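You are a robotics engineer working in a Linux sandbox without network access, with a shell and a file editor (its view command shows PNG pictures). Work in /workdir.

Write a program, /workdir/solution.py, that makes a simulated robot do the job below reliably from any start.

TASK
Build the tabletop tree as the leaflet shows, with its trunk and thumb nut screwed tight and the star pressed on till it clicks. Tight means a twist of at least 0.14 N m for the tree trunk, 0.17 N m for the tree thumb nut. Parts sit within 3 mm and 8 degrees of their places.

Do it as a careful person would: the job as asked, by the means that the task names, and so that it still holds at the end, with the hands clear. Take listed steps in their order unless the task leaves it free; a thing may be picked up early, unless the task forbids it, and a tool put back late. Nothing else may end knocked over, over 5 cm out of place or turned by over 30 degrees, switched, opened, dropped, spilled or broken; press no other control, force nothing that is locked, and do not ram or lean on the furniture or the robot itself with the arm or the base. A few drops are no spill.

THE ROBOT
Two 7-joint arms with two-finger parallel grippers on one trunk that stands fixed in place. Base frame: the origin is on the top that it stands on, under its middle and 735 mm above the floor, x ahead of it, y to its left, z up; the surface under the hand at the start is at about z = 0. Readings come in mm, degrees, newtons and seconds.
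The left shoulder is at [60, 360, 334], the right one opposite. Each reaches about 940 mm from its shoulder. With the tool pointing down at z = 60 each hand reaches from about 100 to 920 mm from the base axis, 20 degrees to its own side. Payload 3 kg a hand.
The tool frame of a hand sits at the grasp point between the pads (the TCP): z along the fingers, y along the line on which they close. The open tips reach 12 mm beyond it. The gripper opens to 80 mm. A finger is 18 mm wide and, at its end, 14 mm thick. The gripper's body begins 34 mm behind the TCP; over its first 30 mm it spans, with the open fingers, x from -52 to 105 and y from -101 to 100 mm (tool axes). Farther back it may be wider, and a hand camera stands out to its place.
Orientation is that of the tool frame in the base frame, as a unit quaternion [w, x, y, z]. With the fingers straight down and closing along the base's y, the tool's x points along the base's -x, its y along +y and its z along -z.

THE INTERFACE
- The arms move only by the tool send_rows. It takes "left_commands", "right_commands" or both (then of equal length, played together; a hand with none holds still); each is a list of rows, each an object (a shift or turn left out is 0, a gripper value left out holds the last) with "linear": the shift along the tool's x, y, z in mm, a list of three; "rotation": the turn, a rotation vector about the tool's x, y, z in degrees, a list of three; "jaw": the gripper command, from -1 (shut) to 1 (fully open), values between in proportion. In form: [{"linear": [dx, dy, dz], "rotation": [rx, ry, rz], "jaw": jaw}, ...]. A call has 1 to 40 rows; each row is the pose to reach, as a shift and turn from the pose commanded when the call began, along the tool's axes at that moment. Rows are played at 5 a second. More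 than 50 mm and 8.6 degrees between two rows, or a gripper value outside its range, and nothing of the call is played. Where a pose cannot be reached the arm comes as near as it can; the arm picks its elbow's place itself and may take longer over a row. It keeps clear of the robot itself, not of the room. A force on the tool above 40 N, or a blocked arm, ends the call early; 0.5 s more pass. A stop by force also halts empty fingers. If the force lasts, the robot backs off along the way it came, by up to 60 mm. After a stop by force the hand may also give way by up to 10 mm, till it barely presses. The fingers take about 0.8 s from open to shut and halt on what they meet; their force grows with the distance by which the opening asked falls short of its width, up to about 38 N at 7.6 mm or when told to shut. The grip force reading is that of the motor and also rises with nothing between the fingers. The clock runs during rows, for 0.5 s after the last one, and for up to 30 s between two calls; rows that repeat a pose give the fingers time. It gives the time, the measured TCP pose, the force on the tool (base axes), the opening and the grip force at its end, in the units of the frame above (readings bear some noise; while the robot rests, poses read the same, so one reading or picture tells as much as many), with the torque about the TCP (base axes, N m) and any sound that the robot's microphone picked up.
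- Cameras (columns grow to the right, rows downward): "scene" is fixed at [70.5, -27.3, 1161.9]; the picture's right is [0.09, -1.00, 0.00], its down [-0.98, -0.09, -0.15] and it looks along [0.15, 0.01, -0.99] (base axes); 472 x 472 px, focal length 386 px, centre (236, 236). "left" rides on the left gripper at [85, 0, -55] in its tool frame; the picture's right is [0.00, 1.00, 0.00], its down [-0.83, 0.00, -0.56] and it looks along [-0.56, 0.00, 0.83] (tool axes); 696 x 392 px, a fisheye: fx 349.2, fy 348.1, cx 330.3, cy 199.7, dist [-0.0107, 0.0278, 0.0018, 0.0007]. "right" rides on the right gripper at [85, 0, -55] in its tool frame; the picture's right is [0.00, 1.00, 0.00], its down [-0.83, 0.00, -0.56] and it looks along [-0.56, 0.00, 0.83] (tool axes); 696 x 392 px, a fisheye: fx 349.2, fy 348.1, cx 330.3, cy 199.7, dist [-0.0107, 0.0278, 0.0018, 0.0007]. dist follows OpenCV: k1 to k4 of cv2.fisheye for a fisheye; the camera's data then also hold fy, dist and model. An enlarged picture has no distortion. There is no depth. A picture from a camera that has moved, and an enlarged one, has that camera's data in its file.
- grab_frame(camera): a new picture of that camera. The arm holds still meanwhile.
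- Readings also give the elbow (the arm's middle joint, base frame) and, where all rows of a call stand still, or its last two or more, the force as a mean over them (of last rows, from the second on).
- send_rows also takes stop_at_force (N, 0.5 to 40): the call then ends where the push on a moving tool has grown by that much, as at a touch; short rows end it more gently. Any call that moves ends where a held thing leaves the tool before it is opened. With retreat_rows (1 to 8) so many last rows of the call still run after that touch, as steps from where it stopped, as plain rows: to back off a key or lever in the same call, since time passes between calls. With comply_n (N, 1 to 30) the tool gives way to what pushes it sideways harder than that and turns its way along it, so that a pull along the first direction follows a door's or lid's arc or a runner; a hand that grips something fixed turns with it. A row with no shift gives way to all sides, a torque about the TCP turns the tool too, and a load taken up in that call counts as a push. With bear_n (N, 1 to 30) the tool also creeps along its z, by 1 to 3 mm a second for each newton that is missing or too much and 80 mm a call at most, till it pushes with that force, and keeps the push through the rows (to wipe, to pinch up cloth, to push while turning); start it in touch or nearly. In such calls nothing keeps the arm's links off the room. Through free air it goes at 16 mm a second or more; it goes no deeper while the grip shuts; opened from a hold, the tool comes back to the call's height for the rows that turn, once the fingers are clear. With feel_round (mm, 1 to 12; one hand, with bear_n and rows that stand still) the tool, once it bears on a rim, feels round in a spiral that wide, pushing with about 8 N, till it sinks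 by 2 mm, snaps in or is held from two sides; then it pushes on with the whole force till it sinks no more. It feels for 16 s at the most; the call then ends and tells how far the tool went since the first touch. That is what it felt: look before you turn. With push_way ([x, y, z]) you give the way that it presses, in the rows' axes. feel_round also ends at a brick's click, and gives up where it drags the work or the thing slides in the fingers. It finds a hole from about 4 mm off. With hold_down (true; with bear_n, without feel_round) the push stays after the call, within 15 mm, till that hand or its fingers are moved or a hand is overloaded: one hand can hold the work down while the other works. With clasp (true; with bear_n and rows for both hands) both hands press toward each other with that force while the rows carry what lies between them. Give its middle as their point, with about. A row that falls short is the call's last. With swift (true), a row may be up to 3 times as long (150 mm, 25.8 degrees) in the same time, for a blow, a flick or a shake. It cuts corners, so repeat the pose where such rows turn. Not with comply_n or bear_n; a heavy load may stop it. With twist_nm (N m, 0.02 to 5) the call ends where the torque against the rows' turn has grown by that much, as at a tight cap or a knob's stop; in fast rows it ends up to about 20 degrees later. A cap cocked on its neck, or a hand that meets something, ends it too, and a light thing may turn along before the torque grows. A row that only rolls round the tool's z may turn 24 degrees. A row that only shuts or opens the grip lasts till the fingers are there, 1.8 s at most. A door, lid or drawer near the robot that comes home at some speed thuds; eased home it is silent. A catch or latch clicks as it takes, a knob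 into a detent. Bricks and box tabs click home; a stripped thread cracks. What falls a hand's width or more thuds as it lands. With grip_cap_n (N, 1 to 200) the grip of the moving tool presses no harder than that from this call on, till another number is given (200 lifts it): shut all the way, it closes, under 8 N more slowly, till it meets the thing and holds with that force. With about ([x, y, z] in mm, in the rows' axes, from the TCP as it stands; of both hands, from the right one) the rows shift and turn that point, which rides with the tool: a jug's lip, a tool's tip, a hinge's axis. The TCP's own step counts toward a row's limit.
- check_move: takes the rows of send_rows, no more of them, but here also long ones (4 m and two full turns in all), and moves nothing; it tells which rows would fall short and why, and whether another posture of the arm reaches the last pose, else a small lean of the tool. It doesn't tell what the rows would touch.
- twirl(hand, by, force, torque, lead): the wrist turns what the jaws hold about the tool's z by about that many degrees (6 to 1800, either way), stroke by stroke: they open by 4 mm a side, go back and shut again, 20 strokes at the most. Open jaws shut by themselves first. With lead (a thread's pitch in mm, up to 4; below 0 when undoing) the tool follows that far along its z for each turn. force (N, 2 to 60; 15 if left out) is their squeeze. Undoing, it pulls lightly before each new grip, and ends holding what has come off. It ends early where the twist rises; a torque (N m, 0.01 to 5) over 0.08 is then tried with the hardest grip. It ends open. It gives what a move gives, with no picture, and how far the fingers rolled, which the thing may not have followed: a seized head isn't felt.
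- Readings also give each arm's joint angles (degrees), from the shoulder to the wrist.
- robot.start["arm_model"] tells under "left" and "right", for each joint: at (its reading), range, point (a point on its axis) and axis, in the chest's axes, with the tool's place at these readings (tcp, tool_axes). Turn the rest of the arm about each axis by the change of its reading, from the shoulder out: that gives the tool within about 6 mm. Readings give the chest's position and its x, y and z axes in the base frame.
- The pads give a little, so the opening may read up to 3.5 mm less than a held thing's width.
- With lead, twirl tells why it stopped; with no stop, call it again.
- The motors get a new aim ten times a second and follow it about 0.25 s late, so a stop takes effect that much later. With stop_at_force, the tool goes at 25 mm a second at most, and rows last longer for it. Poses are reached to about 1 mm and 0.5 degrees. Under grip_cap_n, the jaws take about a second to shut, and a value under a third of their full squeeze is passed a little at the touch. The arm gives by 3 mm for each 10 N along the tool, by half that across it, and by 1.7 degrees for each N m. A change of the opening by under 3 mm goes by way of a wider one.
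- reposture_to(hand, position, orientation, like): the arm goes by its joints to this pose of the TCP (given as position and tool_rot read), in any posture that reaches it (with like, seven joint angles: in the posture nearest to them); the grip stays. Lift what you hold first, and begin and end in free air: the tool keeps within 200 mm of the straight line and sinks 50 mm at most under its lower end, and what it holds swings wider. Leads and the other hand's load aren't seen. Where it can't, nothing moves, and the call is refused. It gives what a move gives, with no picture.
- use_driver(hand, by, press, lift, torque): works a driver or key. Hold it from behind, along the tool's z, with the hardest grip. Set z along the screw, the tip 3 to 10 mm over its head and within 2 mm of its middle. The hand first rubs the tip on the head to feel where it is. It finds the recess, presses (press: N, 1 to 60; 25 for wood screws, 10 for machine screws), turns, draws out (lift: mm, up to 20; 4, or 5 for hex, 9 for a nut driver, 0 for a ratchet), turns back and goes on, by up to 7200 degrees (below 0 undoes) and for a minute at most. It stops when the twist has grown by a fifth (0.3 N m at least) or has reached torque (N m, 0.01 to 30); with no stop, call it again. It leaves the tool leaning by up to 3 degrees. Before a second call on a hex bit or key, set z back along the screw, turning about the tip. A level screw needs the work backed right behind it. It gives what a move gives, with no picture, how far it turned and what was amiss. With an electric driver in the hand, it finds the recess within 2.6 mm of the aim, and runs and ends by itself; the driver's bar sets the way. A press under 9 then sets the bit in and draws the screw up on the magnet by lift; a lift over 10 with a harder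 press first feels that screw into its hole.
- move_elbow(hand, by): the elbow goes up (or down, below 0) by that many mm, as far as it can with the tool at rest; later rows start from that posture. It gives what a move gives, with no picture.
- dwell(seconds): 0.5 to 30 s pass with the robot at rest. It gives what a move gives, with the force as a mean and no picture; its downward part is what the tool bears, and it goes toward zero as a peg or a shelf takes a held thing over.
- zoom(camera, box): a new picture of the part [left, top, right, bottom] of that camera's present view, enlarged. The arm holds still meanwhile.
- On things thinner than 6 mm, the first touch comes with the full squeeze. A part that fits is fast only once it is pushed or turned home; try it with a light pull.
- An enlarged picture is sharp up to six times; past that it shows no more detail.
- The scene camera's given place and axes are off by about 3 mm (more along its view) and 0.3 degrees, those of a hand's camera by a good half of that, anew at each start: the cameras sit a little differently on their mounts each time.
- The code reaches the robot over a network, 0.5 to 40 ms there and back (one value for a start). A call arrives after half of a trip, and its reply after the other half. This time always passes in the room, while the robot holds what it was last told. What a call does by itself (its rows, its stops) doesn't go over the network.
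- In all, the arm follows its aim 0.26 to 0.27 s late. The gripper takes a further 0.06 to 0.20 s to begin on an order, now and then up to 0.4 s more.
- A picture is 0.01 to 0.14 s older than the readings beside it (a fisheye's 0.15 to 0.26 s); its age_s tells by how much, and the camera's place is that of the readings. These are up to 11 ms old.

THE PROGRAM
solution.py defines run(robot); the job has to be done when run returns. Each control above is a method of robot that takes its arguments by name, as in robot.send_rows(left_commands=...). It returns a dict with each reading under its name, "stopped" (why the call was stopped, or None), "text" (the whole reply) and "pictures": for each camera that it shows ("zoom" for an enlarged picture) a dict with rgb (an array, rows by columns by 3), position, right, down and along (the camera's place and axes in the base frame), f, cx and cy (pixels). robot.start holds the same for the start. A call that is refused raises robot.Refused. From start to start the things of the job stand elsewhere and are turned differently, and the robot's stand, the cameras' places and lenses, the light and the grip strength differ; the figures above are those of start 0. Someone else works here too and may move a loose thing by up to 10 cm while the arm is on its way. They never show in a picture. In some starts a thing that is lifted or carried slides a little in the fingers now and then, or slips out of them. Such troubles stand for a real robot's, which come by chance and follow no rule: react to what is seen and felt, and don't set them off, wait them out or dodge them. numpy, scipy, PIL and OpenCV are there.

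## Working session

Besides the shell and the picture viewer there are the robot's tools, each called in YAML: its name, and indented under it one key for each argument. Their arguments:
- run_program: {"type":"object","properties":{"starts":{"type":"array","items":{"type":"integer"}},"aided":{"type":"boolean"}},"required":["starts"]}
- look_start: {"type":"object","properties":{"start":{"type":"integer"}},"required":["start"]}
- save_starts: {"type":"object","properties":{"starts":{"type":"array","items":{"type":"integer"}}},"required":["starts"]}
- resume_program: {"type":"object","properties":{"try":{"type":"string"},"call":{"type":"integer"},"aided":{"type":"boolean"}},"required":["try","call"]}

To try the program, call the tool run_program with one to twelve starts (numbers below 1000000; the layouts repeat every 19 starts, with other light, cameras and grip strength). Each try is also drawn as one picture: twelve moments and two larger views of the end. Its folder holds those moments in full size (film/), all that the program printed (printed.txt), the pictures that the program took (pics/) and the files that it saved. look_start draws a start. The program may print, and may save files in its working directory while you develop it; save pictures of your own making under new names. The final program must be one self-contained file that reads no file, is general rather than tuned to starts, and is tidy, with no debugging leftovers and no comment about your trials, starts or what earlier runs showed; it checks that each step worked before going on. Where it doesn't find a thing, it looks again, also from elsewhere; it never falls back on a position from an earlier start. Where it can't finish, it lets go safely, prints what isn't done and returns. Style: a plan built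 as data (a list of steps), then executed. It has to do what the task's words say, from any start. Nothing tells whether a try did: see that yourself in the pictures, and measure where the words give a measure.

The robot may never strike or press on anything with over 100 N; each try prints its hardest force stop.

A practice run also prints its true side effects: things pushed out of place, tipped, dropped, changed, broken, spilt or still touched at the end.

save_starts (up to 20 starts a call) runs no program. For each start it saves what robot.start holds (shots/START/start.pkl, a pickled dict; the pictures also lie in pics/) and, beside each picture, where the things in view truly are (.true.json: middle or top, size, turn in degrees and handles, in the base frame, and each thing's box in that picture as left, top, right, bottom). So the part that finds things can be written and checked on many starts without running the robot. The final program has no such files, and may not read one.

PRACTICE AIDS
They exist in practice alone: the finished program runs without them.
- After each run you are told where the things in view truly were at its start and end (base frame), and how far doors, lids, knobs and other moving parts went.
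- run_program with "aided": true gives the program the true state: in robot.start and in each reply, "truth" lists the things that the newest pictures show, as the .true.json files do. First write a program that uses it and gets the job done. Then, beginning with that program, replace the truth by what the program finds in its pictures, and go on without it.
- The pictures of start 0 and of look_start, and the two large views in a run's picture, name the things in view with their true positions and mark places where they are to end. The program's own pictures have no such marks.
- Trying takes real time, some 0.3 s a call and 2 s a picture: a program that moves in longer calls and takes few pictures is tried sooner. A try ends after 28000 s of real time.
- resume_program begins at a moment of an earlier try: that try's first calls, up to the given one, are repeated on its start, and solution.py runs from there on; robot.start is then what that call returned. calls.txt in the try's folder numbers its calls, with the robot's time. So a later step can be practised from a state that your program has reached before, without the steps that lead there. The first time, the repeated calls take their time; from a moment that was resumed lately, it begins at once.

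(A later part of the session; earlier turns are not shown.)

```bash
cd /workdir; cat src/f_*.py src/g_*.py
```

```text
# ---------------------------------------------------------------- an arm


class Trouble(Exception):
    """Something went wrong that another attempt may mend."""


def up(height, pose):
    return shift(z=height) @ pose


def straight(start, goal, step=ROW_SHIFT):
    """Poses a row apart on the straight way to the goal."""
    change, count = untwist(inv(start) @ goal), max(1, int(np.ceil(rows_between(start, goal, step) - 0.01)))
    return [start @ twist(change * (i + 1) / count) for i in range(count)]


class Arm:
    """One arm with its hand, its camera, and the part that it holds."""

    def __init__(self, robot, side):
        self.robot, self.side, self.reading = robot, side, robot.start
        self.reach = Reach(robot.start["arm_model"][side], robot.start["chest position"])
        self.camera = Camera(robot.start["pictures"][side], self.pose)
        self.part = self.hold = None

    def read(self, name):
        return np.array(self.reading[f"{self.side}_{name}"], float)

    @property
    def pose(self):
        return make_pose(Rotation.from_quat(np.roll(self.read("tool_rot"), -1)).as_matrix(), self.read("position"))

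    def riders(self, tool):
        """The fingers, and the part in them if there is one, at a pose of the tool."""
        riders = [Thing(fingers(round(float(self.read("finger_gap")))), tool)]
        return riders + [Thing(self.part.shape, tool @ inv(self.hold.tool))] if self.part else riders

    def call(self, control, **options):
        """Uses a control of the robot and tells why it was stopped, if it was."""
        try:
            self.reading = getattr(self.robot, control)(**options)
        except self.robot.Refused as refusal:
            raise Trouble(f"{control} was refused: {refusal}")
        if self.part and self.read("finger_gap") < max(self.hold.width - 6, self.hold.width / 3):
            name, self.part = self.part.name, None
            raise Trouble(f"the {name} has left the fingers")
        return self.reading["stopped"]

    def rows(self, poses, opening=None):
        jaw = {} if opening is None else {"jaw": float(np.clip(opening / 40 - 1, -1, 1))}
        steps = (untwist(inv(self.pose) @ pose).tolist() for pose in poses)
        return {f"{self.side}_commands": [{"linear": step[:3], "rotation": step[3:], **jaw} for step in steps]}

    def play(self, poses, opening=None, step=ROW_SHIFT, **options):
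        """Moves through poses on straight lines, and tells whether something stopped it."""
        poses = [pose for ends in zip([self.pose, *poses], poses) for pose in straight(*ends, step)]
        while True:
            far = [i for i, pose in enumerate(poses) if norm(untwist(inv(self.pose) @ pose)[3:]) > 150]
            count = min(40, len(poses), *far)
            if self.call("send_rows", **self.rows(poses[:count], opening), **options):
                return True
            if rows_between(self.pose, poses[count - 1], 12) > 1:
                raise Trouble(f"the {self.side} hand fell short")
            if count == len(poses):
                return False
            poses = straight(self.pose, poses[count], step) + poses[count + 1:]

    def move(self, *poses, opening=None):
        """Moves through free air and comes to rest."""
        if self.play([*poses, poses[-1]], opening):
            raise Trouble(f"the {self.side} arm was stopped: {self.reading['stopped']}")

    def aim(self, pose, tolerance=0.35):
        """Comes to a pose as exactly as the arm can."""
        for _ in range(4):
            miss = untwist(inv(self.pose) @ pose)
            if norm(miss[:3]) < tolerance and norm(miss[3:]) < 0.6 * tolerance:
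                return
            self.move(pose)

    def feel(self, goal, force, step):
        """Moves in short rows till the goal or a touch, and tells whether there was one."""
        return self.play([goal], step=step, stop_at_force=force)

    def travel(self, goal, space=None, opening=None):
        """Goes up, over what stands in the way, and down to the goal."""
        route = self.reach.route(self.pose, self.read("joint angles")[6] * self.reach.side, goal)
        lifts = space.headroom(self, route) if space else np.zeros(len(route))
        route[:, 2, 3] = np.maximum(route[:, 2, 3], (route[:, 2, 3] + lifts)[lifts > 1].max(initial=0))
        ascent = [route[0]] * 2 * bool(route[0, 2, 3] > self.pose[2, 3] + 1)
        descent = [route[-1], goal] * bool(route[-1, 2, 3] > goal[2, 3] + 1)
        self.move(*ascent, *route[1:], *descent, opening=opening)
        sag = self.reach.solve(goal[None])[2][0, -1, 2] - self.read("elbow")[2]
        if sag > 50:
            self.call("move_elbow", hand=self.side, by=float(sag))

    def jaws(self, opening):
        self.call("send_rows", **self.rows([self.pose], opening))

    def grip(self, width):
        """Shuts the fingers on something that is expected to be so wide."""
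        self.jaws(0)
        if not max(width - 4.5, width / 2) < self.read("finger_gap") < width + 2:
            raise Trouble(f"the fingers shut to {self.read('finger_gap')} mm, not on {width:.0f} mm")

    def let_go(self, margin=10):
        self.part = None
        self.jaws(self.read("finger_gap") + margin)

    def zoom(self, box):
        view = View(self.robot.zoom(camera=self.side, box=[int(v) for v in box])["pictures"]["zoom"], self.camera)
        view.screens = self.riders(view.tool)
        return view

    def look(self, thing, margin):
        """An enlarged picture of a thing and the margin around it."""
        points = apply(thing.pose, thing.shape.corners)[:, None] + grid(1, 1, 0, step=1) * margin
        pixels = self.camera.pixels(apply(inv(Eye(self.camera, self.pose, ()).pose), points.reshape(-1, 3)))
        low, high = pixels.min(0).clip(0, self.camera.size), pixels.max(0).clip(0, self.camera.size)
        half = np.clip((high - low).max() / 2, 50, self.camera.size.min() / 2)
        middle = ((low + high) / 2).clip(half, self.camera.size - half)
        return self.zoom([*(middle - half), *(middle + half)])

    def calibrate(self):
        """Finds how the camera really sits on the hand, from the open fingers. Tells whether it could."""
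        self.camera.fix = np.eye(4)
        views = [self.zoom(box) for box in ((110, 262, 240, 392), (430, 262, 560, 392))]
        for view in views:
            view.screens = []
        eye, tool = views[0].pose, views[0].tool
        rough = search(OPEN_PADS, [tool], views, grid(8, 8, 6, step=0.8) @ eye[:3, :3].T)[0][1]
        start = inv(eye) @ tool @ inv(rough) @ eye
        step = adjust(OPEN_PADS, views, lambda x, view: eye @ inv(start @ twist(x)) @ inv(eye) @ tool,
                      (2, 2, 2, 0.1, 0.1, 0.3), (2, 1.5, 1, 0.6, 0.4, 0.3))
        self.camera.fix = start @ twist(step)
        return agreement(OPEN_PADS, tool, views) > 0.65


# ---------------------------------------------------------------- what is known of the table

# Where the left camera is, and its heading, in each survey. The right one mirrors it.
SURVEYS = [[(490, 230, 0), (250, 230, 0)], [(430, 40, -25), (330, 330, -60), (560, 200, -100)],
           [(380, 120, 70), (420, -60, -110), (300, 200, 40)]]
HALVES = [(70, 0, 335, 280), (325, 0, 590, 280)]


class World:
    """The arms, and the poses of all things as last seen. A pose that is not known is None."""

    def __init__(self, robot, parts):
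        self.arms, self.parts = [Arm(robot, "left"), Arm(robot, "right")], parts
        self.base = Thing(BASE, None, "base", "wood", resting(BASE, UPRIGHT))
        self.fixtures = [Thing(COLUMN, shift(*arm.reach.shoulder[:2])) for arm in self.arms]
        self.floor = None

    def things(self, without=None):
        return [thing for thing in [*self.fixtures, self.base, *self.parts] if thing.pose is not None and thing is not without]

    def space(self, without=None):
        return self.floor and Space(self.things(without), self.floor)

    def park(self, *arms):
        for arm in arms:
            rest = shift(330, 400 * arm.reach.side, 700) @ pointing(0, 0)
            if norm(origin(arm.pose) - origin(rest)) > 30:
                arm.travel(rest, self.space())

    def clear_for(self, arm):
        self.park(*(other for other in self.arms if other is not arm))

    def survey(self, spots):
        """Pictures of the whole table. The first ones also serve to calibrate the cameras."""
        views = []
        for arm in self.arms:
            self.clear_for(arm)
            own, ready = [], self.floor is not None
            for x, y, yaw in spots:
                tool = pointing(yaw * arm.reach.side, 24)
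                arm.travel(shift(x, y * arm.reach.side, 520) @ shift(*-apply(tool, origin(arm.camera.mount))) @ tool,
                           self.space(), 80)
                ready = ready or arm.calibrate()
                own += [arm.zoom(box) for box in HALVES]
            if self.floor is None:
                arm.camera.wood = wood_tint(own[arm.side == "right"::2])
            views += own
        return views

    def look_for(self, *wanted):
        """Surveys the table, from further places if need be, till the wanted things are found."""
        for spots in SURVEYS:
            views = self.survey(spots)
            if self.floor is None:
                self.floor = Floor(views)
                self.fixtures.append(Thing(LEAFLET, find_leaflet(views, self.floor)))
            loose = [part for part in self.parts if not part.placed]
            if self.parts[0].placed:
                self.find_tree(views)
                self.find_on_rod(loose[0], views)
            else:
                loose.append(self.base)
            for thing in loose:
                self.confirm(thing, views)
            for usual in (True, False):
                find([thing for thing in loose if thing.pose is None], views, self.floor, self.things(), usual)
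            if all(thing.pose is not None for thing in wanted):
                return

    def confirm(self, thing, views):
        """Forgets a thing's pose if the views show that it is not there."""
        if thing.pose is not None and not self.on_rod(thing):
            others = self.things(thing)
            plain = [view for view in views if view.share(thing.shape, thing.pose, others) > 0.75]
            plain = sorted(plain, key=lambda view: -view.scale(thing.middle))[:2]
            scores = (settle(thing, thing.pose, [view], self.floor, others)[0] for view in plain)
            if plain and not any(score > FOUND for score in scores):
                thing.pose = None

    def on_rod(self, thing):
        return self.parts[0].placed and thing.pose is not None and norm((thing.middle - self.base.middle)[:2]) < 14

    def move_tree(self, change):
        for thing in [thing for thing in self.parts if self.on_rod(thing)] + [self.base]:
            thing.pose = change @ thing.pose

    def find_tree(self, views):
        """Follows the tree if it has been moved."""
        shifts, trunk = grid(120, 120, 0), self.parts[0]
        near = sorted(views, key=lambda view: -view.share(TRUNK, trunk.pose) * view.scale(trunk.middle))[:3]
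        scores = sum(sweep(thing.shape, thing.pose, view, shifts) for thing in (trunk, self.base) for view in near)
        self.move_tree(shift(*shifts[scores.argmax()]))
        boughs = [part for part in self.parts if part.placed and part.colour == "dark"]
        if boughs:
            turns = [self.about_rod(yaw) for yaw in range(-90, 90, 2)]
            best = search(boughs[0].shape, turns @ boughs[0].pose, near, grid(1.5, 1.5, 0))[0][1]
            yaw = heading(best @ inv(boughs[0].pose))
            self.move_tree(self.about_rod(yaw * (abs(yaw) > 7)))

    def about_rod(self, yaw):
        return self.base.pose @ turn(z=yaw) @ inv(self.base.pose)

    def seat(self, part):
        return self.base.pose @ part.seat

    def find_on_rod(self, part, views, span=200):
        """Looks for a part on the rod, at its seat or up to span above it, and tells whether it is there."""
        seat, others = self.seat(part), self.things(part)
        views = sorted(views, key=lambda view: -view.share(part.shape, seat, others))[:2]
        yaws = range(-90, 90, 3) if len(part.twins) == 2 else [0]
        play = 12 if part.shape is COLLAR else 1.5
        shifts = grid(play, play, span / 2) + (0, 0, span / 2 - 2)
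        shifts = shifts[shifts[:, 2] < BASE_TOP + TRUNK_TOP - part.seat[2, 3]]
        rough = search(part.shape, [seat @ turn(z=yaw) for yaw in yaws], views, shifts, others)[0][1]
        fits = [fit(part.shape, start, views, (2, 2, 3, 2, 2, 3), 2.5, others) for start in (seat, rough)]
        score, pose = max(((likeness(part, pose, views, others), pose) for pose in fits), key=lambda item: item[0])
        if score > FOUND:
            part.pose = pose
        return score > FOUND

    def stereo(self, arm, thing, tool, margin, without=None):
        """Two pictures of a thing, from places to either side of a pose of the tool."""
        space, others = self.space(), self.things(without or thing)
        across = unit(tool[:3, 1] * (1, 1, 0))
        along, views = np.cross(across, (0, 0, 1)), []
        for side in sorted((-1, 1), key=lambda side: side * across @ (origin(tool) - origin(arm.pose))):
            offsets = [side * a * across + b * along for a in (20, 40, 60, 85) for b in (0, -35, 35, -70, 70)]
            tools = np.array([shift(*offset) @ tool for offset in offsets])
            tools[:, 2, 3] += space.headroom(arm, tools)
            shares = [Eye(arm.camera, pose, arm.riders(pose)).share(thing.shape, thing.pose, others) for pose in tools]
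            detours = norm(tools[:, :3, 3] - origin(tool) - side * 45 * across)
            best = np.argmax(np.array(shares) - detours / 500 - np.minimum(arm.reach.solve(tools)[0] / 20, 5))
            arm.travel(tools[best], space)
            views.append(arm.look(thing, margin))
        return views

    def sight(self, arm, part, tool):
        """Finds a loose part anew from close by."""
        views, others = self.stereo(arm, part, tool, 12), self.things(part)
        centre = shift(*part.middle)
        turned = [centre @ turn(z=yaw) @ inv(centre) @ part.pose for yaw in (0, -3, 3, -6, 6)]
        rough = search(part.shape, turned, views, grid(10, 10, 6), others)[0][1]
        score, pose = settle(part, rough, views, self.floor, others)
        part.pose = pose if score > FOUND else None
        if part.pose is None:
            raise Trouble(f"the {part.name} is not where it was")

    def sight_tip(self, arm, tool):
        """Finds the tip that the held part goes on, and with it the tree."""
        trunk = self.parts[0]
        tip = Thing(ROD_TIP if trunk.placed else STUD, self.seat(trunk))
        views = self.stereo(arm, tip, tool, 14, trunk)
        others = self.things(trunk)
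        rough = search(tip.shape, [tip.pose], views, grid(12, 12, 3, step=0.8), others)[0][1]
        pose = fit(tip.shape, rough, views, (2, 2, 2, 0.01, 0.01, 0.01), 1.5, others)
        if min(agreement(tip.shape, pose, [view], others) for view in views) < 0.4:
            raise Trouble("the tree is not where it was")
        self.move_tree(shift(*origin(pose) - origin(tip.pose)))

    def sight_held(self, arm):
        """Finds how the part sits in the fingers now."""
        held = arm.riders(arm.pose)[1]
        view = arm.look(held, 8)
        view.screens = view.screens[:1]
        pads, pose = view.tool @ shift(z=PAD), view.tool @ inv(arm.hold.tool)
        spread = (2, 0.3, 1, 0.3, 1.5, 0.3)
        tipped = [pads @ turn(y=pitch) @ inv(pads) @ pose for pitch in range(-20, 21, 2)]
        slid = search(held.shape, tipped, [view], grid(9, 0, 9, step=1) @ pads[:3, :3].T)[0][1]
        fits = [fit(held.shape, start, [view], spread, 2, frame=pads) for start in (pose, slid)]
        scores = [agreement(held.shape, pose, [view]) - doubt for pose, doubt in zip(fits, (0, 0.05))]
        if max(scores) > 0.4:
            arm.hold = Hold(inv(fits[np.argmax(scores)]) @ view.tool, arm.hold.width)
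```

```bash
cd /workdir; cat src/h_*.py; cat devlog.py build.py
```

```text
# ---------------------------------------------------------------- the job

ATTEMPTS = 6
PECKS = [(0, 0), *ring(1.8, 0, 6)[:, 0, :2], *ring(3.5, 0, 12)[:, 0, :2]]
# The tool at the trunk's foot, leaning so that the rod passes the hand: drawn back, gripping, and while it turns.
FOOT_WAY = [pose @ holds([(-5.5, 0, 21, 28, 0)], [-49])[0].tool for pose in (shift(-25), UPRIGHT, turn(z=-15), turn(z=-30))]


class Job(World):
    """The steps of the work. Each raises Trouble if its check fails."""

    def __init__(self, robot, parts):
        super().__init__(robot, parts)
        self.grudges = collections.Counter()

    def all_holds(self, part):
        return [Way(hold.cost + self.grudges[arm, hold], arm, hold) for arm in self.arms for hold in part.holds]

    def seatings(self, part, space, before):
        """The ways to bring a part to its seat. What is screwed on is held straight from above."""
        before = [way for way in before if not part.screwed or lean(UPSIDE_DOWN @ way.hold.tool) < 7]
        return ways(before, space, self.seat(part), part.twins, max(part.fall, 1))

    def space_at(self, part):
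        """The space as it will be when it is a part's turn."""
        earlier = [other for other in self.parts[:self.parts.index(part)] if not other.placed]
        things = [thing for thing in self.things(part) if thing not in earlier]
        return Space(things + [Thing(other.shape, self.seat(other)) for other in earlier], self.floor)

    def free_spots(self, part, space):
        """Poses in which a part would rest on the table well clear of all else, the handiest first."""
        places = grid(280, 520, 0, step=35) + (440, 0, 0)
        places[:, 2] = self.floor.at(places)
        places = places[(places[:, 2] < CLUTTER_TOP) & (norm((places - origin(self.base.pose))[:, :2]) > 190)]
        rest = resting(part.shape, UPRIGHT)[0]
        poses = np.array([shift(*place) @ turn(z=yaw) @ rest
                          for place in places for yaw in ((0, 45, 90, 135) if len(part.twins) == 2 else [0])])
        floors = self.floor.at(np.array([apply(pose, part.shape.corners * (1.15, 1.8, 1)) for pose in poses]))
        poses = poses[(np.ptp(floors, axis=1) == 0) & (space.lifts(space.hand[-1:], poses, part.shape)[0] < 5)]
        room = norm(poses[:, None, :3, 3] - [thing.middle for thing in self.things(part)]).min(1).clip(0, 140)
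        return poses[np.argsort(norm(poses[:, :3, 3] - (400, 0, 0)) / 6 - room)]

    def detour(self, part, takes, space, then):
        """The best way to set a part down elsewhere, with what it costs in all. then gives the ways on from a spot."""
        best, tried = (np.inf, None), []
        for spot in self.free_spots(part, space):
            if all(rows_between(spot, other, 9) > 5 for other in tried) and len(tried) < (30 if best[1] is None else 12):
                tried.append(spot)
                puts = ways(takes, space, spot, part.twins)
                if least(puts) < best[0]:
                    best = min(best, (least(puts) + then(spot), puts[0]), key=lambda item: item[0])
        return best

    def improve(self, part):
        """Gives the best way to take a part to the tree in its turn, and a way to move it first if that is better."""
        now, later = self.space(part), self.space_at(part)
        seatings = self.seatings(part, later, self.all_holds(part))
        direct = ways(seatings, later, part.pose, part.twins)
        if least(direct) > least(seatings) + 4.5:
            takes = ways(self.all_holds(part), now, part.pose, part.twins)[:12]
            cost, put = self.detour(part, takes, now, lambda spot: least(ways(seatings, later, spot, part.twins)))
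            if cost + 1 < least(direct):
                return None, put
        return (direct or [None])[0], None

    def make_room(self, current):
        """Moves parts out of the way that the growing tree would make hard to take."""
        for part in self.parts[self.parts.index(current) + 1:]:
            if part.pose is not None and norm((part.middle - self.base.middle)[:2]) < 220:
                now, later = (least(ways(self.all_holds(part), space, part.pose, part.twins))
                              for space in (self.space(part), self.space_at(part)))
                if later > now + 2:
                    self.relocate(part, self.improve(part)[1])

    def relocate(self, part, put):
        if put:
            self.take(part, put.before)
            self.set_down(put)

    def fetch(self, part):
        """Takes a part in a hold in which it can go on the tree, by way of another spot if need be."""
        for _ in range(3):
            take, put = self.improve(part)
            if take:
                return self.take(part, take)
            self.relocate(part, put)
        raise Trouble("no way to take it")

    def take(self, part, way):
        arm, twin = way.arm, inv(part.pose) @ way.pose
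        self.clear_for(arm)
        self.grudges[arm, way.hold] += 1.5
        if not self.on_rod(part):
            arm.jaws(80)
            self.sight(arm, part, way.tool)
        again = ways([way], self.space(part), part.pose, [twin])
        if not again:
            raise Trouble("no room for the hand")
        tool = again[0].tool
        arm.travel(up(45, tool), self.space(), way.hold.opening)
        if arm.feel(up(18, tool), 4, 4) or arm.feel(tool, 3, 2):
            if arm.pose[2, 3] > tool[2, 3] + 3:
                arm.move(up(45, arm.pose))
                part.pose = None
                raise Trouble("the hand met something")
            arm.move(up(1, arm.pose))
        pose, part.pose = again[0].pose, None
        arm.grip(way.hold.width)
        x, _, z = origin(inv(pose @ way.hold.tool) @ arm.pose)
        arm.part, arm.hold = part, Hold(way.hold.tool @ shift(x, 0, z), way.hold.width)
        arm.play([up(20, arm.pose)], step=8)
        self.grudges[arm, way.hold] -= 1.5
        return arm

    def set_down(self, way):
        arm, part = way.arm, way.arm.part
        tool = way.pose @ arm.hold.tool
        arm.travel(up(40, tool), self.space())
        arm.feel(up(6, tool), 4, 4) or arm.feel(up(-8, tool), 2.5, 1)
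        arm.let_go(14)
        part.pose = arm.pose @ inv(arm.hold.tool)
        arm.move(up(45, arm.pose))

    def put_away(self, arm):
        """Sets down what a hand holds, at any free spot."""
        space = self.space()
        for spot in self.free_spots(arm.part, space):
            puts = ways([Way(0, arm, arm.hold)], space, spot, arm.part.twins, 6)
            if least(puts) < 6:
                return self.set_down(puts[0])
        arm.part = None

    def enter(self, arm, part):
        """Sets the held part's hole over the tip. Gives the way on down to its seat."""
        def seating():
            found = self.seatings(part, self.space(), [Way(0, arm, arm.hold)])
            if not found:
                raise Trouble("it sits badly in the fingers")
            return found[0]

        self.sight_tip(arm, seating().tool)
        self.sight_held(arm)
        way = seating()
        rim = BASE_TOP + (STUD_TOP if part.shape is TRUNK else TRUNK_TOP) - part.seat[2, 3] - part.mouth
        seat = way.pose
        arm.travel(up(rim + 9, seat @ way.hold.tool), self.space())
        for peck in PECKS:
            way.pose = shift(*peck) @ seat
            level = up(rim, way.pose @ way.hold.tool)
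            arm.aim(up(3, level))
            arm.feel(up(-4.5, level), 3, 0.8)
            if arm.pose[2, 3] < level[2, 3] - 2.8:
                return way
            arm.move(up(3, level))
        raise Trouble("the hole was not found")

    def inspect(self, arm, part, tolerance=5):
        """Checks that a part that has been let go on the tree sits in its place."""
        part.pose = self.seat(part)
        views = self.stereo(arm, part, arm.pose, 25)
        part.pose = None
        if not self.find_on_rod(part, views, 36):
            raise Trouble("it is not on the tree")
        miss = inv(self.seat(part)) @ part.pose
        if norm(origin(miss)) > 2.6 or len(part.twins) == 2 and abs(wrap(heading(miss), 180)) > tolerance:
            raise Trouble("it does not sit in its place")
        part.pose, part.placed = self.seat(part), True

    def thread(self, part):
        """Slides a part down the rod."""
        arm = self.fetch(part)
        way = self.enter(arm, part)
        with contextlib.suppress(Trouble):
            tool, near = way.tool, 17 if part.mouth else 4
            heights = np.arange(near, arm.pose[2, 3] - tool[2, 3] - 5, 45)[::-1]
            if not any(arm.feel(up(height, tool), 6, 5) for height in heights):
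                arm.feel(tool if way.short > 1 else up(-2, tool), 3, 1.2)
        arm.let_go()
        self.inspect(arm, part)

    def start_thread(self, part):
        """Sets a part on its thread and spins it down till it turns harder."""
        arm = self.fetch(part)
        way = self.enter(arm, part)
        arm.feel(up(-8, arm.pose), 2.5, 0.8)
        arm.let_go(8)
        axis = origin(way.pose)
        arm.aim(shift(*axis[:2], arm.pose[2, 3]) @ pointing(heading(arm.pose @ inv(pointing(0, 0))), 0))
        for _ in range(10):
            if arm.call("twirl", hand=arm.side, by=1800, force=20, lead=1):
                break
        part.pose = self.seat(part)
        return arm

    def twist(self, arm):
        """The torque with which the hand tightens, about the rod."""
        torques = []
        for _ in range(2):
            arm.call("dwell", seconds=0.5)
            lever = (origin(arm.pose) - origin(self.base.pose)) / 1000
            torques.append(arm.read("ft_torque")[2] + np.cross(lever, arm.read("wrist_force"))[2])
        return np.mean(torques)

    def tighten(self, arm, width, torque, stroke):
        """Grips and turns about the rod, pressing so that the base stays put. Tells whether the torque is reached."""
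        arm.grip(width)
        arm.play([up(-2.5, arm.pose)], step=1)
        tight = False
        for _ in range(stroke // 3):
            arm.play([self.about_rod(-3) @ arm.pose])
            tight = self.twist(arm) > torque and self.twist(arm) > torque
            if tight:
                break
        arm.let_go(14)
        return tight

    def screw_trunk(self, part, torque):
        """Spins the trunk on by its rod, then tightens it by its foot, which gives the fingers more purchase."""
        if part.pose is None or norm((part.middle - self.base.middle)[:2]) > 10:
            self.start_thread(part)
        for _ in range(5):
            arm, frame = self.foot_grip(part)
            self.clear_for(arm)
            arm.travel(up(60, frame @ FOOT_WAY[0]), self.space(), 50)
            if arm.feel(frame @ FOOT_WAY[0], 4, 4) or arm.feel(frame @ FOOT_WAY[1], 3, 2):
                arm.move(up(10, frame @ FOOT_WAY[0]))
                raise Trouble("the hand met something")
            arm.aim(frame @ FOOT_WAY[1], 0.6)
            tight = self.tighten(arm, 28, torque, 30)
            arm.move(up(3, arm.pose @ inv(FOOT_WAY[1]) @ FOOT_WAY[0]))
            if tight:
                part.placed = True
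                return
        raise Trouble("it does not get tight")

    def foot_grip(self, part):
        """The arm and the side from which the trunk's foot is best turned."""
        frames, space = part.pose @ np.array(ALL_TURNS), self.space(part)
        costs = {(arm, side): cost / len(FOOT_WAY) + self.grudges[arm, side] for arm in self.arms for side, cost in
                 enumerate(sum(space.rate(arm.reach, frames @ tool, 50, 0.5)[0] for tool in FOOT_WAY))}
        arm, side = min(costs, key=costs.get)
        if np.isinf(costs[arm, side]):
            raise Trouble("no room to grip the foot")
        self.grudges[arm, side] += 1
        return arm, frames[side]

    def screw_nut(self, part, torque):
        arm = self.start_thread(part)
        for _ in range(4):
            start = arm.pose
            if self.tighten(arm, 24.4, torque, 45):
                return self.inspect(arm, part)
            arm.move(start)
        raise Trouble("it does not get tight")

    def press_star(self, part):
        arm = self.fetch(part)
        way = self.enter(arm, part)
        for _ in range(12):
            arm.play([up(-1.5, arm.pose)], step=0.5)
            if "click" in arm.reading["text"] or arm.read("wrist_force")[2] > 30:
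                break
        arm.let_go()
        self.inspect(arm, part)

    def carry_out(self, action, part, *details):
        """Tries a step till it is done, looking at the table anew after any trouble."""
        for attempt in range(ATTEMPTS):
            try:
                for arm in self.arms:
                    if arm.part:
                        self.put_away(arm)
                if self.floor is None:
                    self.look_for(self.base, *self.parts)
                elif attempt or part.pose is None:
                    self.look_for(self.base, part)
                if part.pose is None or self.base.pose is None:
                    raise Trouble("not found")
                self.make_room(part)
                action(self, part, *details)
                return True
            except Trouble as trouble:
                print(f"{part.name}: {trouble}")
        return False

    def withdraw(self):
        for arm in self.arms:
            with contextlib.suppress(Trouble):
                if arm.part:
                    self.put_away(arm)
            with contextlib.suppress(Trouble):
                self.park(arm)


def make_plan():
    """The leaflet's steps, each an action, a part and the action's details."""
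    plan = [(Job.screw_trunk, trunk(), 0.21), (Job.thread, round_part("collar", "red", COLLAR, BASE_TOP, fall=165))]
    for tier, (size, length) in enumerate([("longest", 190), ("long", 155), ("short", 120), ("shortest", 85)]):
        level = BASE_TOP + FOOT_TOP + 40 * tier
        if tier:
            plan.append((Job.thread, round_part("bead", "wood", BEAD, level - 14, fall=110)))
        plan += [(Job.thread, bough(size, colour, length, level)) for colour in ("dark", "pale")]
    return plan + [(Job.screw_nut, round_part("thumb nut", "gold", NUT, level + 26), 0.25), (Job.press_star, star())]


def run(robot):
    plan = make_plan()
    job = Job(robot, [part for _, part, *_ in plan])
    for step in plan:
        if not job.carry_out(*step):
            break
    job.withdraw()
    undone = [part.name for part in job.parts if not part.placed]
    print("Not done: " + ", ".join(undone) if undone else "The tree is built.")
"""dev instrumentation: logs calls, truth errors, saves states for resume, replay records"""
import numpy as np, pickle, time, os, json, traceback, functools, sys
np.set_printoptions(precision=1,suppress=True,linewidth=200)
class Abort(BaseException): pass
class Proxy:
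    def __init__(s,robot,log):
        s.r=robot; s.start=robot.start; s.Refused=robot.Refused; s.n=0; s.log=log; s.truth=robot.start.get('truth') or []; s.t=robot.start.get('t'); s.hook=None
        s.rec=open('rec.pkl','wb'); pickle.dump(robot.start,s.rec)
    def __getattr__(s,name):
        def f(**k):
            if os.path.exists('/workdir/tmp/abort') or os.path.exists('/workdir/tmp/abort%d'%os.getpid()): raise Abort()
            if s.hook: s.hook(name,k)
            s.n+=1
            try: r=getattr(s.r,name)(**k)
            except s.Refused as e:
                s.log('  #%d %s REFUSED %s'%(s.n,name,e)); pickle.dump((name,k,str(e)),s.rec); raise
            pickle.dump((name,k,{a:b for a,b in r.items() if a!='pictures'}),s.rec); s.rec.flush()
            if name=='zoom': s.truth=r.get('truth') or []
            s.t=r.get('t',s.t)
            h=k.get('hand') or ('left' if 'left_commands' in k else 'right' if 'right_commands' in k else None)
            ex=' | '.join(l for l in r['text'].split('\n') if not l.startswith(('left_','right_','chest','t:','left ','right ')) or 'out of reach' in l)
            o={a:b for a,b in k.items() if not a.endswith('commands') and a!='hand'}
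            if h and h+'_position' in r:
                s.log('  #%d %s %s n%d %s p%s F%s Tz%.2f gap%.1f q%s %s'%(s.n,name[:5],h[0],len(k.get(h+'_commands',())),o or '',r[h+'_position'],r[h+'_wrist_force'],r[h+'_ft_torque'][2],r[h+'_finger_gap'],np.round(r[h+'_joint angles'][3:]).astype(int).tolist(),ex[:260]))
            else: s.log('  #%d %s %s %s'%(s.n,name,o,ex[:200] if name!='zoom' else ''))
            return r
        return f
def snapshot(job):
    return dict(parts=[(p.pose,p.placed) for p in job.parts],base=job.base.pose,fix=[(a.camera.fix,a.camera.wood) for a in job.arms],floor=job.floor and vars(job.floor),leaf=job.fixtures[2].pose if len(job.fixtures)>2 else None)
def restore(G,job,S):
    for p,(pose,pl) in zip(job.parts,S['parts']): p.pose,p.placed=pose,pl
    job.base.pose=S['base']
    for a,(f,w) in zip(job.arms,S['fix']): a.camera.fix,a.camera.wood=f,w
    job.floor=G['Floor'].__new__(G['Floor']); vars(job.floor).update(S['floor']); job.fixtures.append(G['Thing'](G['LEAFLET'],S['leaf']))
def instrument(G,P,log,cfg={}):
    Job,World,Arm=G['Job'],G['World'],G['Arm']; origin,heading,lean,inv,untwist=(G[k] for k in('origin','heading','lean','inv','untwist'))
    def terr(name,mid,pose):
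        T=[t for t in P.truth if t['name'].endswith(name)]
        if not T: return 'no truth'
        t=min(T,key=lambda t:np.linalg.norm(mid-t['centre']))
        return 'err %s yaw %.1f tilt %.1f/%s'%(mid-t['centre'],G['wrap'](heading(pose)-t['yaw'],180),lean(pose),t['tilt'])+(' tyaw %s'%t['yaw'] if name=='base' else '')
    def show(t): return '%s None'%t.name if t.pose is None else '%s %s y%.1f %s'%(t.name,t.middle,heading(t.pose),terr(t.name,t.middle,t.pose))
    def way(w): return None if w is None else '%s c%.1f hold%s w%.0f at%s short%.0f'%(w.arm.side,w.cost,untwist(w.hold.tool@inv(G['pointing'](0,0))),w.hold.width,origin(w.pose),w.short)
    def wrapm(C,name,after=None,before=None):
        if not hasattr(C,name): return
        f=getattr(C,name)
        @functools.wraps(f)
        def g(s,*a,**k):
            c=time.process_time()
            if before: before(s,*a,**k)
            try: r=f(s,*a,**k)
            except G['Trouble'] as e:
                log('%s TROUBLE %s'%(name,e)); raise
            if after: log('%s [cpu %.1f] %s'%(name,time.process_time()-c,after(s,r,*a,**k)))
            return r
        setattr(C,name,g)
    like=G['likeness']; last=[]
    def likeness(*a): r=like(*a); last.append(round(float(r),2)); return r
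    G['likeness']=likeness
    agr=G['agreement']; lasta=[]
    def agreement(*a): r=agr(*a); lasta.append(round(float(r),2)); return r
    G['agreement']=agreement
    wrapm(Arm,'calibrate',lambda s,r:'%s %s %s %s'%(s.side,r,untwist(s.camera.fix),lasta[-1]))
    wrapm(World,'look_for',lambda s,r,*a:' | '.join('%s %s'%(t.name,'None' if t.pose is None else np.round(t.middle)) for t in [s.base]+s.parts if not getattr(t,'placed',0)))
    wrapm(World,'sight',lambda s,r,arm,part,*a:show(part)+' like %s'%last[-3:])
    wrapm(World,'sight_tip',lambda s,r,*a:show(s.base)+' agr %s'%lasta[-2:]+' trunk '+terr('trunk',s.base.middle+[0,0,111.5],s.base.pose))
    prev=[None]
    def held(s,r,arm):
        t=arm.riders(arm.pose)[1]; return 'change %s %s agr %s'%(untwist(inv(prev[0])@arm.hold.tool),terr(arm.part.name,t.middle,t.pose),lasta[-2:])
    wrapm(World,'sight_held',held,lambda s,arm:prev.__setitem__(0,arm.hold.tool))
    wrapm(World,'find_on_rod',lambda s,r,part,*a:'%s %s miss %s like %s'%(r,show(part),untwist(inv(s.seat(part))@part.pose) if part.pose is not None else None,last[-2:]))
    wrapm(Job,'improve',lambda s,r,part:'%s: take %s / put %s'%(part.name,way(r[0]),way(r[1])))
    wrapm(Job,'take',lambda s,r,part,*a:part.name)
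    wrapm(Job,'enter',lambda s,r,arm,part:'%s peck %s'%(way(r),origin(r.pose)-origin(s.seat(part))))
    wrapm(Job,'twist',lambda s,r,*a:'%.3f'%r)
    wrapm(Job,'hand_over',lambda s,r,*a:'')
    def step(s,action,part,*a):
        i=s.parts.index(part); log('STEP %d %s (after call %d)'%(i,part.name,P.n)); pickle.dump(snapshot(s),open('state%d.pkl'%i,'wb'))
        if i==cfg.get('stop'): raise Abort()
    wrapm(Job,'carry_out',lambda s,r,*a:str(r),step)
def main(G,robot,cfg):
    os.makedirs('/workdir/tmp/live',exist_ok=True)
    f=open('log.txt','w'); live=open('/workdir/tmp/live/%d_%d.txt'%(time.time()%100000,os.getpid()),'w'); t0=time.time(); P=None
    def log(m):
        for o in (f,live): o.write('%4.0f %5.0f %s\n'%(time.time()-t0,P.t if P else 0,m)); o.flush()
    P=Proxy(robot,log); instrument(G,P,log,cfg)
    G['print']=lambda *a:(log('PRINT '+' '.join(map(str,a))),print(*a))
    try:
        if cfg.get('script'):
            D=dict(G); D.update(P=P,log=log,cfg=cfg,restore=restore,G=G); exec(cfg['script'],D)
        elif cfg.get('state'):
            plan=G['make_plan'](); job=G['Job'](P,[s[1] for s in plan])
            restore(G,job,pickle.load(open(cfg['state'],'rb')))
            for st in plan:
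                if not st[1].placed and not job.carry_out(*st): break
            job.withdraw()
        else: G['_run'](P)
    except Abort: log('ABORT')
    except Exception: log(traceback.format_exc()); print(traceback.format_exc()[-600:])
    log('END')
"""python3 build.py [final | key=value ...]  (script=FILE, state=FILE, stop=N)"""
import sys,glob
src=''.join(open(f).read() for f in sorted(glob.glob('/workdir/src/[a-z]_*.py')))
if sys.argv[1:]!=['final']:
    cfg=dict(a.split('=',1) for a in sys.argv[1:])
    if 'script' in cfg: cfg['script']=open(cfg['script']).read()
    if 'stop' in cfg: cfg['stop']=int(cfg['stop'])
    src+="\n\n_run = run\ndef run(robot):\n    import sys; sys.path.insert(0,'/workdir'); import devlog\n    devlog.main(globals(),robot,%r)\n"%cfg
compile(src,'solution.py','exec'); open('/workdir/solution.py','w').write(src); print(len(src.split('\n')),'lines')
```

```bash
cd /workdir; ls runs | tail -8; ls runs/016_start2; wc -l runs/016_start*/log.txt; cut -c1-230 runs/016_start2/log.txt | sed -n 18,110p
```

```text
014_start8
015_start0
015_start19
015_start38
016_start0
016_start13
016_start2
016_start7
calls.txt
film
film.png
log.txt
pics
printed.txt
rec.pkl
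solution.py
state0.pkl
state1.pkl
state2.pkl
state3.pkl
state4.pkl
   116 runs/016_start0/log.txt
   200 runs/016_start13/log.txt
   454 runs/016_start2/log.txt
   254 runs/016_start7/log.txt
  1024 total
  36    14   #15 zoom {'camera': 'right', 'box': [325, 0, 590, 280]} 
  39    17   #16 send_ r n7  p[303.8, -229.4, 438.6] F[-0.6, -0.1, -0.1] Tz-0.02 gap80.2 q[135, 9, 104, 21] 
  41    17   #17 zoom {'camera': 'right', 'box': [70, 0, 335, 280]} 
  43    17   #18 zoom {'camera': 'right', 'box': [325, 0, 590, 280]} 
  75    17 look_for [cpu 22.7] base [420.  41.  22.] | trunk [540. -90. 107.] | collar [540. 170.  19.] | longest dark bough [399. 305.  22.] | longest pale bough [ 472. -291.   22.] | bead [129. 106.   7.] | long dark bough [609.
  78    17 improve [cpu 0.6] trunk: take left c0.0 hold[ -0.   0. 183.   0.   0.   0.] w6 at[539.9 -90.5   9. ] short0 / put None
  97    44   #19 send_ r n9  p[326.7, -401.7, 701.6] F[-0.4, 0.0, -0.1] Tz0.02 gap80.2 q[93, -8, 121, 3] 
  99    44   #20 send_ l n1  p[329.8, 400.1, 704.5] F[0.3, -0.2, -0.2] Tz0.01 gap80.0 q[92, -5, 121, -1] 
 104    50   #21 send_ l n20  p[577.0, -48.5, 193.2] F[-0.1, 0.7, 0.2] Tz0.01 gap80.0 q[101, -8, 52, 43] 
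 106    50   #22 zoom {'camera': 'left', 'box': [24, 22, 319, 317]} 
 108    51   #23 send_ l n3  p[572.1, -131.8, 194.3] F[0.0, 0.9, 0.0] Tz-0.01 gap80.0 q[86, -10, 57, 49] 
 109    51   #24 zoom {'camera': 'left', 'box': [319, 28, 620, 329]} 
 110    51 sight [cpu 1.9] trunk [539.8 -90.3 108.5] y-6.0 err [-0.2 -0.3  0.5] yaw 84.0 tilt 0.0/0 like [0.72, 0.75, 0.75]
 114    55   #25 send_ l n8  p[540.6, -88.5, 236.4] F[0.0, 0.8, 0.6] Tz0.00 gap20.0 q[100, -8, 56, 42] 
 116    57   #26 send_ l n7 {'stop_at_force': 4} p[538.7, -89.8, 210.6] F[0.0, -0.2, -0.2] Tz-0.01 gap20.0 q[101, -8, 54, 42] 
 118    59   #27 send_ l n9 {'stop_at_force': 3} p[539.7, -90.6, 192.5] F[-0.1, 0.2, 0.1] Tz0.06 gap20.0 q[101, -9, 52, 43] 
 120    60   #28 send_ l n1  p[539.8, -90.6, 192.5] F[0.7, 0.4, 0.7] Tz0.03 gap5.1 q[101, -9, 52, 43] 
 123    61   #29 send_ l n3  p[540.4, -89.7, 212.2] F[-0.4, 0.8, -0.6] Tz0.00 gap5.1 q[101, -8, 54, 42] 
 123    61 take [cpu 2.8] trunk
 128    64   #30 send_ l n8  p[420.0, -0.6, 264.6] F[0.5, 0.0, -0.1] Tz-0.02 gap5.1 q[131, 1, 50, 45] 
 130    64   #31 zoom {'camera': 'left', 'box': [327, 43, 427, 143]} 
 132    66   #32 send_ l n3  p[421.1, 81.3, 261.1] F[-0.8, 0.2, -1.0] Tz0.02 gap5.1 q[142, 3, 49, 36] 
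 134    66   #33 zoom {'camera': 'left', 'box': [227, 42, 327, 142]} 
 134    66 sight_tip [cpu 1.0] base [420.6  40.1  20.8] y0.0 err [ 0.6  0.1 -6.2] yaw -90.0 tilt 0.0/0 tyaw -90.0 agr [0.73, 0.72] trunk err [ -0.4 -40.9 -43.7] yaw 83.0 tilt 0.0/0
 137    66   #34 zoom {'camera': 'left', 'box': [163, 79, 475, 392]} 
 137    66 sight_held [cpu 0.4] change [-0.1  0.1 -0.   0.   0.1  0. ] err [0.1 0.3 1. ] yaw 83.1 tilt 0.1/0 agr [0.82, 0.82]
 141    69   #35 send_ l n7  p[419.0, 39.0, 234.7] F[-0.7, -0.5, -1.6] Tz0.01 gap5.1 q[138, 1, 45, 40] 
 142    70   #36 send_ l n2  p[422.1, 40.7, 229.5] F[-0.2, 0.4, -0.4] Tz0.01 gap5.1 q[138, 1, 44, 41] 
 144    71   #37 send_ l n2  p[420.9, 40.7, 229.3] F[0.1, -0.2, -0.4] Tz0.03 gap5.1 q[138, 1, 44, 40] 
 145    72   #38 send_ l n2  p[420.8, 39.7, 229.8] F[0.0, 0.1, -1.2] Tz0.03 gap5.1 q[138, 1, 44, 41] 
 147    73   #39 send_ l n2  p[420.8, 41.1, 228.8] F[-1.0, -0.6, -0.8] Tz-0.05 gap5.1 q[139, 1, 44, 41] 
 152    75   #40 send_ l n9 {'stop_at_force': 3} p[420.1, 39.5, 221.7] F[-0.8, 0.4, -1.2] Tz-0.03 gap5.1 q[139, 1, 43, 41] 
 152    75 enter [cpu 2.2] left c0.0 hold[  0.2   0.1 182.6  -0.    0.1  -0. ] w6 at[420.6  40.1  33.8] short0 peck [0. 0. 0.]
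 154    76   #41 send_ l n10 {'stop_at_force': 2.5} p[420.1, 39.5, 221.7] F[-2.0, 0.4, 0.6] Tz0.00 gap5.1 q[139, 1, 43, 41] stopped in row 3 (left hand): the force on the tool changed by as much as was asked; the commanded pose no
 156    78   #42 send_ l n1  p[420.8, 39.6, 221.8] F[0.8, -0.5, 0.4] Tz0.01 gap13.2 q[139, 1, 43, 41] 
 158    79   #43 send_ l n2  p[420.9, 40.5, 221.5] F[-0.1, 0.0, 0.0] Tz-0.01 gap13.2 q[139, 1, 43, 41] 
 159    80   #44 send_ l n2  p[420.0, 40.6, 221.6] F[0.5, -0.6, 0.4] Tz-0.01 gap13.2 q[139, 1, 43, 41] 
 160    80   #45 send_ l n2  p[420.1, 39.4, 222.4] F[-0.1, -0.5, 0.8] Tz0.01 gap13.2 q[139, 1, 43, 41] 
 160    82   #46 send_ l n2  p[420.8, 40.8, 221.4] F[0.2, -0.7, 0.1] Tz-0.01 gap13.2 q[139, 1, 44, 41] 
 280   143   #47 twirl l n0 {'by': 1800, 'force': 20, 'lead': 1} p[419.9, 39.9, 218.0] F[0.6, 0.8, -1.1] Tz-0.01 gap12.4 q[139, 1, 42, -189] fingers rolled: 1130.0 | strokes: 7
 383   208   #48 twirl l n0 {'by': 1800, 'force': 20, 'lead': 1} p[419.3, 41.2, 217.1] F[-0.3, 0.3, -0.1] Tz-0.02 gap12.0 q[139, 1, 42, -70] fingers rolled: 759.0 | strokes: 7 | stopped: it turns too hard, or the strokes slip, at 
 387   213   #49 send_ l n20  p[450.6, 38.2, 113.5] F[-0.2, 0.2, 0.1] Tz-0.01 gap50.0 q[102, 18, 86, -156] 
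 390   217   #50 send_ l n15 {'stop_at_force': 4} p[455.9, 42.7, 60.0] F[-0.2, 0.0, 0.6] Tz0.01 gap50.0 q[100, 16, 82, -158] 
 392   220   #51 send_ l n15 {'stop_at_force': 3} p[426.3, 39.0, 56.0] F[0.5, 0.7, 0.7] Tz0.00 gap50.0 q[106, 18, 78, -157] 
 394   221   #52 send_ l n2  p[429.0, 40.7, 55.8] F[0.5, 0.5, 0.1] Tz-0.03 gap50.0 q[106, 18, 78, -157] 
 395   222   #53 send_ l n2  p[428.1, 39.6, 56.6] F[0.5, -0.8, -0.7] Tz0.00 gap50.0 q[106, 18, 78, -157] 
 397   223   #54 send_ l n1  p[428.6, 40.5, 56.7] F[0.3, 2.4, 0.4] Tz0.01 gap26.9 q[106, 18, 78, -157] 
 400   224   #55 send_ l n3  p[428.7, 40.5, 56.7] F[-1.6, 2.2, 5.4] Tz0.05 gap26.9 q[106, 18, 78, -157] 
 402   225   #56 send_ l n1  p[428.7, 40.0, 56.6] F[-3.1, 4.5, 10.7] Tz0.10 gap26.9 q[104, 15, 79, -158] 
 405   226   #57 dwell {'seconds': 0.5} 
 408   227   #58 dwell {'seconds': 0.5} 
 408   227 twist [cpu 0.0] 0.119
 410   228   #59 send_ l n1  p[428.4, 39.5, 56.5] F[-1.4, 3.2, 6.5] Tz0.15 gap26.9 q[103, 14, 80, -160] 
 412   229   #60 dwell {'seconds': 0.5} 
 415   230   #61 dwell {'seconds': 0.5} 
 415   230 twist [cpu 0.0] 0.118
 417   231   #62 send_ l n1  p[428.2, 38.9, 56.5] F[-1.4, 3.5, 6.6] Tz0.16 gap26.9 q[102, 13, 81, -161] 
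 419   232   #63 dwell {'seconds': 0.5} 
 422   233   #64 dwell {'seconds': 0.5} 
 422   233 twist [cpu 0.0] 0.137
 424   233   #65 send_ l n1  p[428.2, 38.4, 56.5] F[-2.9, 3.2, 5.5] Tz0.17 gap26.9 q[101, 11, 82, -162] 
 427   234   #66 dwell {'seconds': 0.5} 
 430   236   #67 dwell {'seconds': 0.5} 
 430   236 twist [cpu 0.0] 0.125
 432   236   #68 send_ l n1  p[428.5, 38.1, 56.5] F[-1.6, 3.2, 9.5] Tz0.20 gap26.9 q[100, 9, 83, -163] 
 436   237   #69 dwell {'seconds': 0.5} 
 440   238   #70 dwell {'seconds': 0.5} 
 440   238 twist [cpu 0.0] 0.195
 443   239   #71 send_ l n1  p[428.2, 37.5, 56.4] F[-2.0, 2.5, 9.6] Tz0.26 gap26.8 q[100, 7, 84, -164] 
 446   240   #72 dwell {'seconds': 0.5} 
 449   241   #73 dwell {'seconds': 0.5} 
 449   241 twist [cpu 0.0] 0.165
 451   242   #74 send_ l n1  p[428.1, 37.1, 56.4] F[-1.2, 0.0, 4.9] Tz0.23 gap26.8 q[99, 5, 85, -165] 
 454   243   #75 dwell {'seconds': 0.5} 
 457   244   #76 dwell {'seconds': 0.5} 
 457   244 twist [cpu 0.0] 0.177
 459   245   #77 send_ l n1  p[428.4, 36.8, 56.3] F[-1.3, -1.5, 5.1] Tz0.36 gap26.9 q[98, 4, 86, -166] 
 462   246   #78 dwell {'seconds': 0.5} 
 465   247   #79 dwell {'seconds': 0.5} 
 465   247 twist [cpu 0.0] 0.300
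 469   248   #80 dwell {'seconds': 0.5} 
 472   249   #81 dwell {'seconds': 0.5} 
 472   249 twist [cpu 0.0] 0.197
 474   249   #82 send_ l n1  p[428.2, 36.4, 56.2] F[0.8, 0.0, 4.6] Tz0.36 gap26.9 q[97, 2, 87, -168] 
 477   250   #83 dwell {'seconds': 0.5} 
 480   252   #84 dwell {'seconds': 0.5} 
 480   252 twist [cpu 0.0] 0.265
 483   252   #85 dwell {'seconds': 0.5} 
 486   254   #86 dwell {'seconds': 0.5} 
 486   254 twist [cpu 0.0] 0.226
 489   255   #87 send_ l n1  p[428.1, 36.3, 56.2] F[-0.3, 0.0, 0.9] Tz0.00 gap40.6 q[97, 2, 87, -168] 
 490   256   #88 send_ l n2  p[448.3, 26.2, 56.1] F[-0.6, 0.0, 0.5] Tz0.03 gap40.6 q[91, 1, 90, -168] 
 490   256 carry_out [cpu 32.1] True
```

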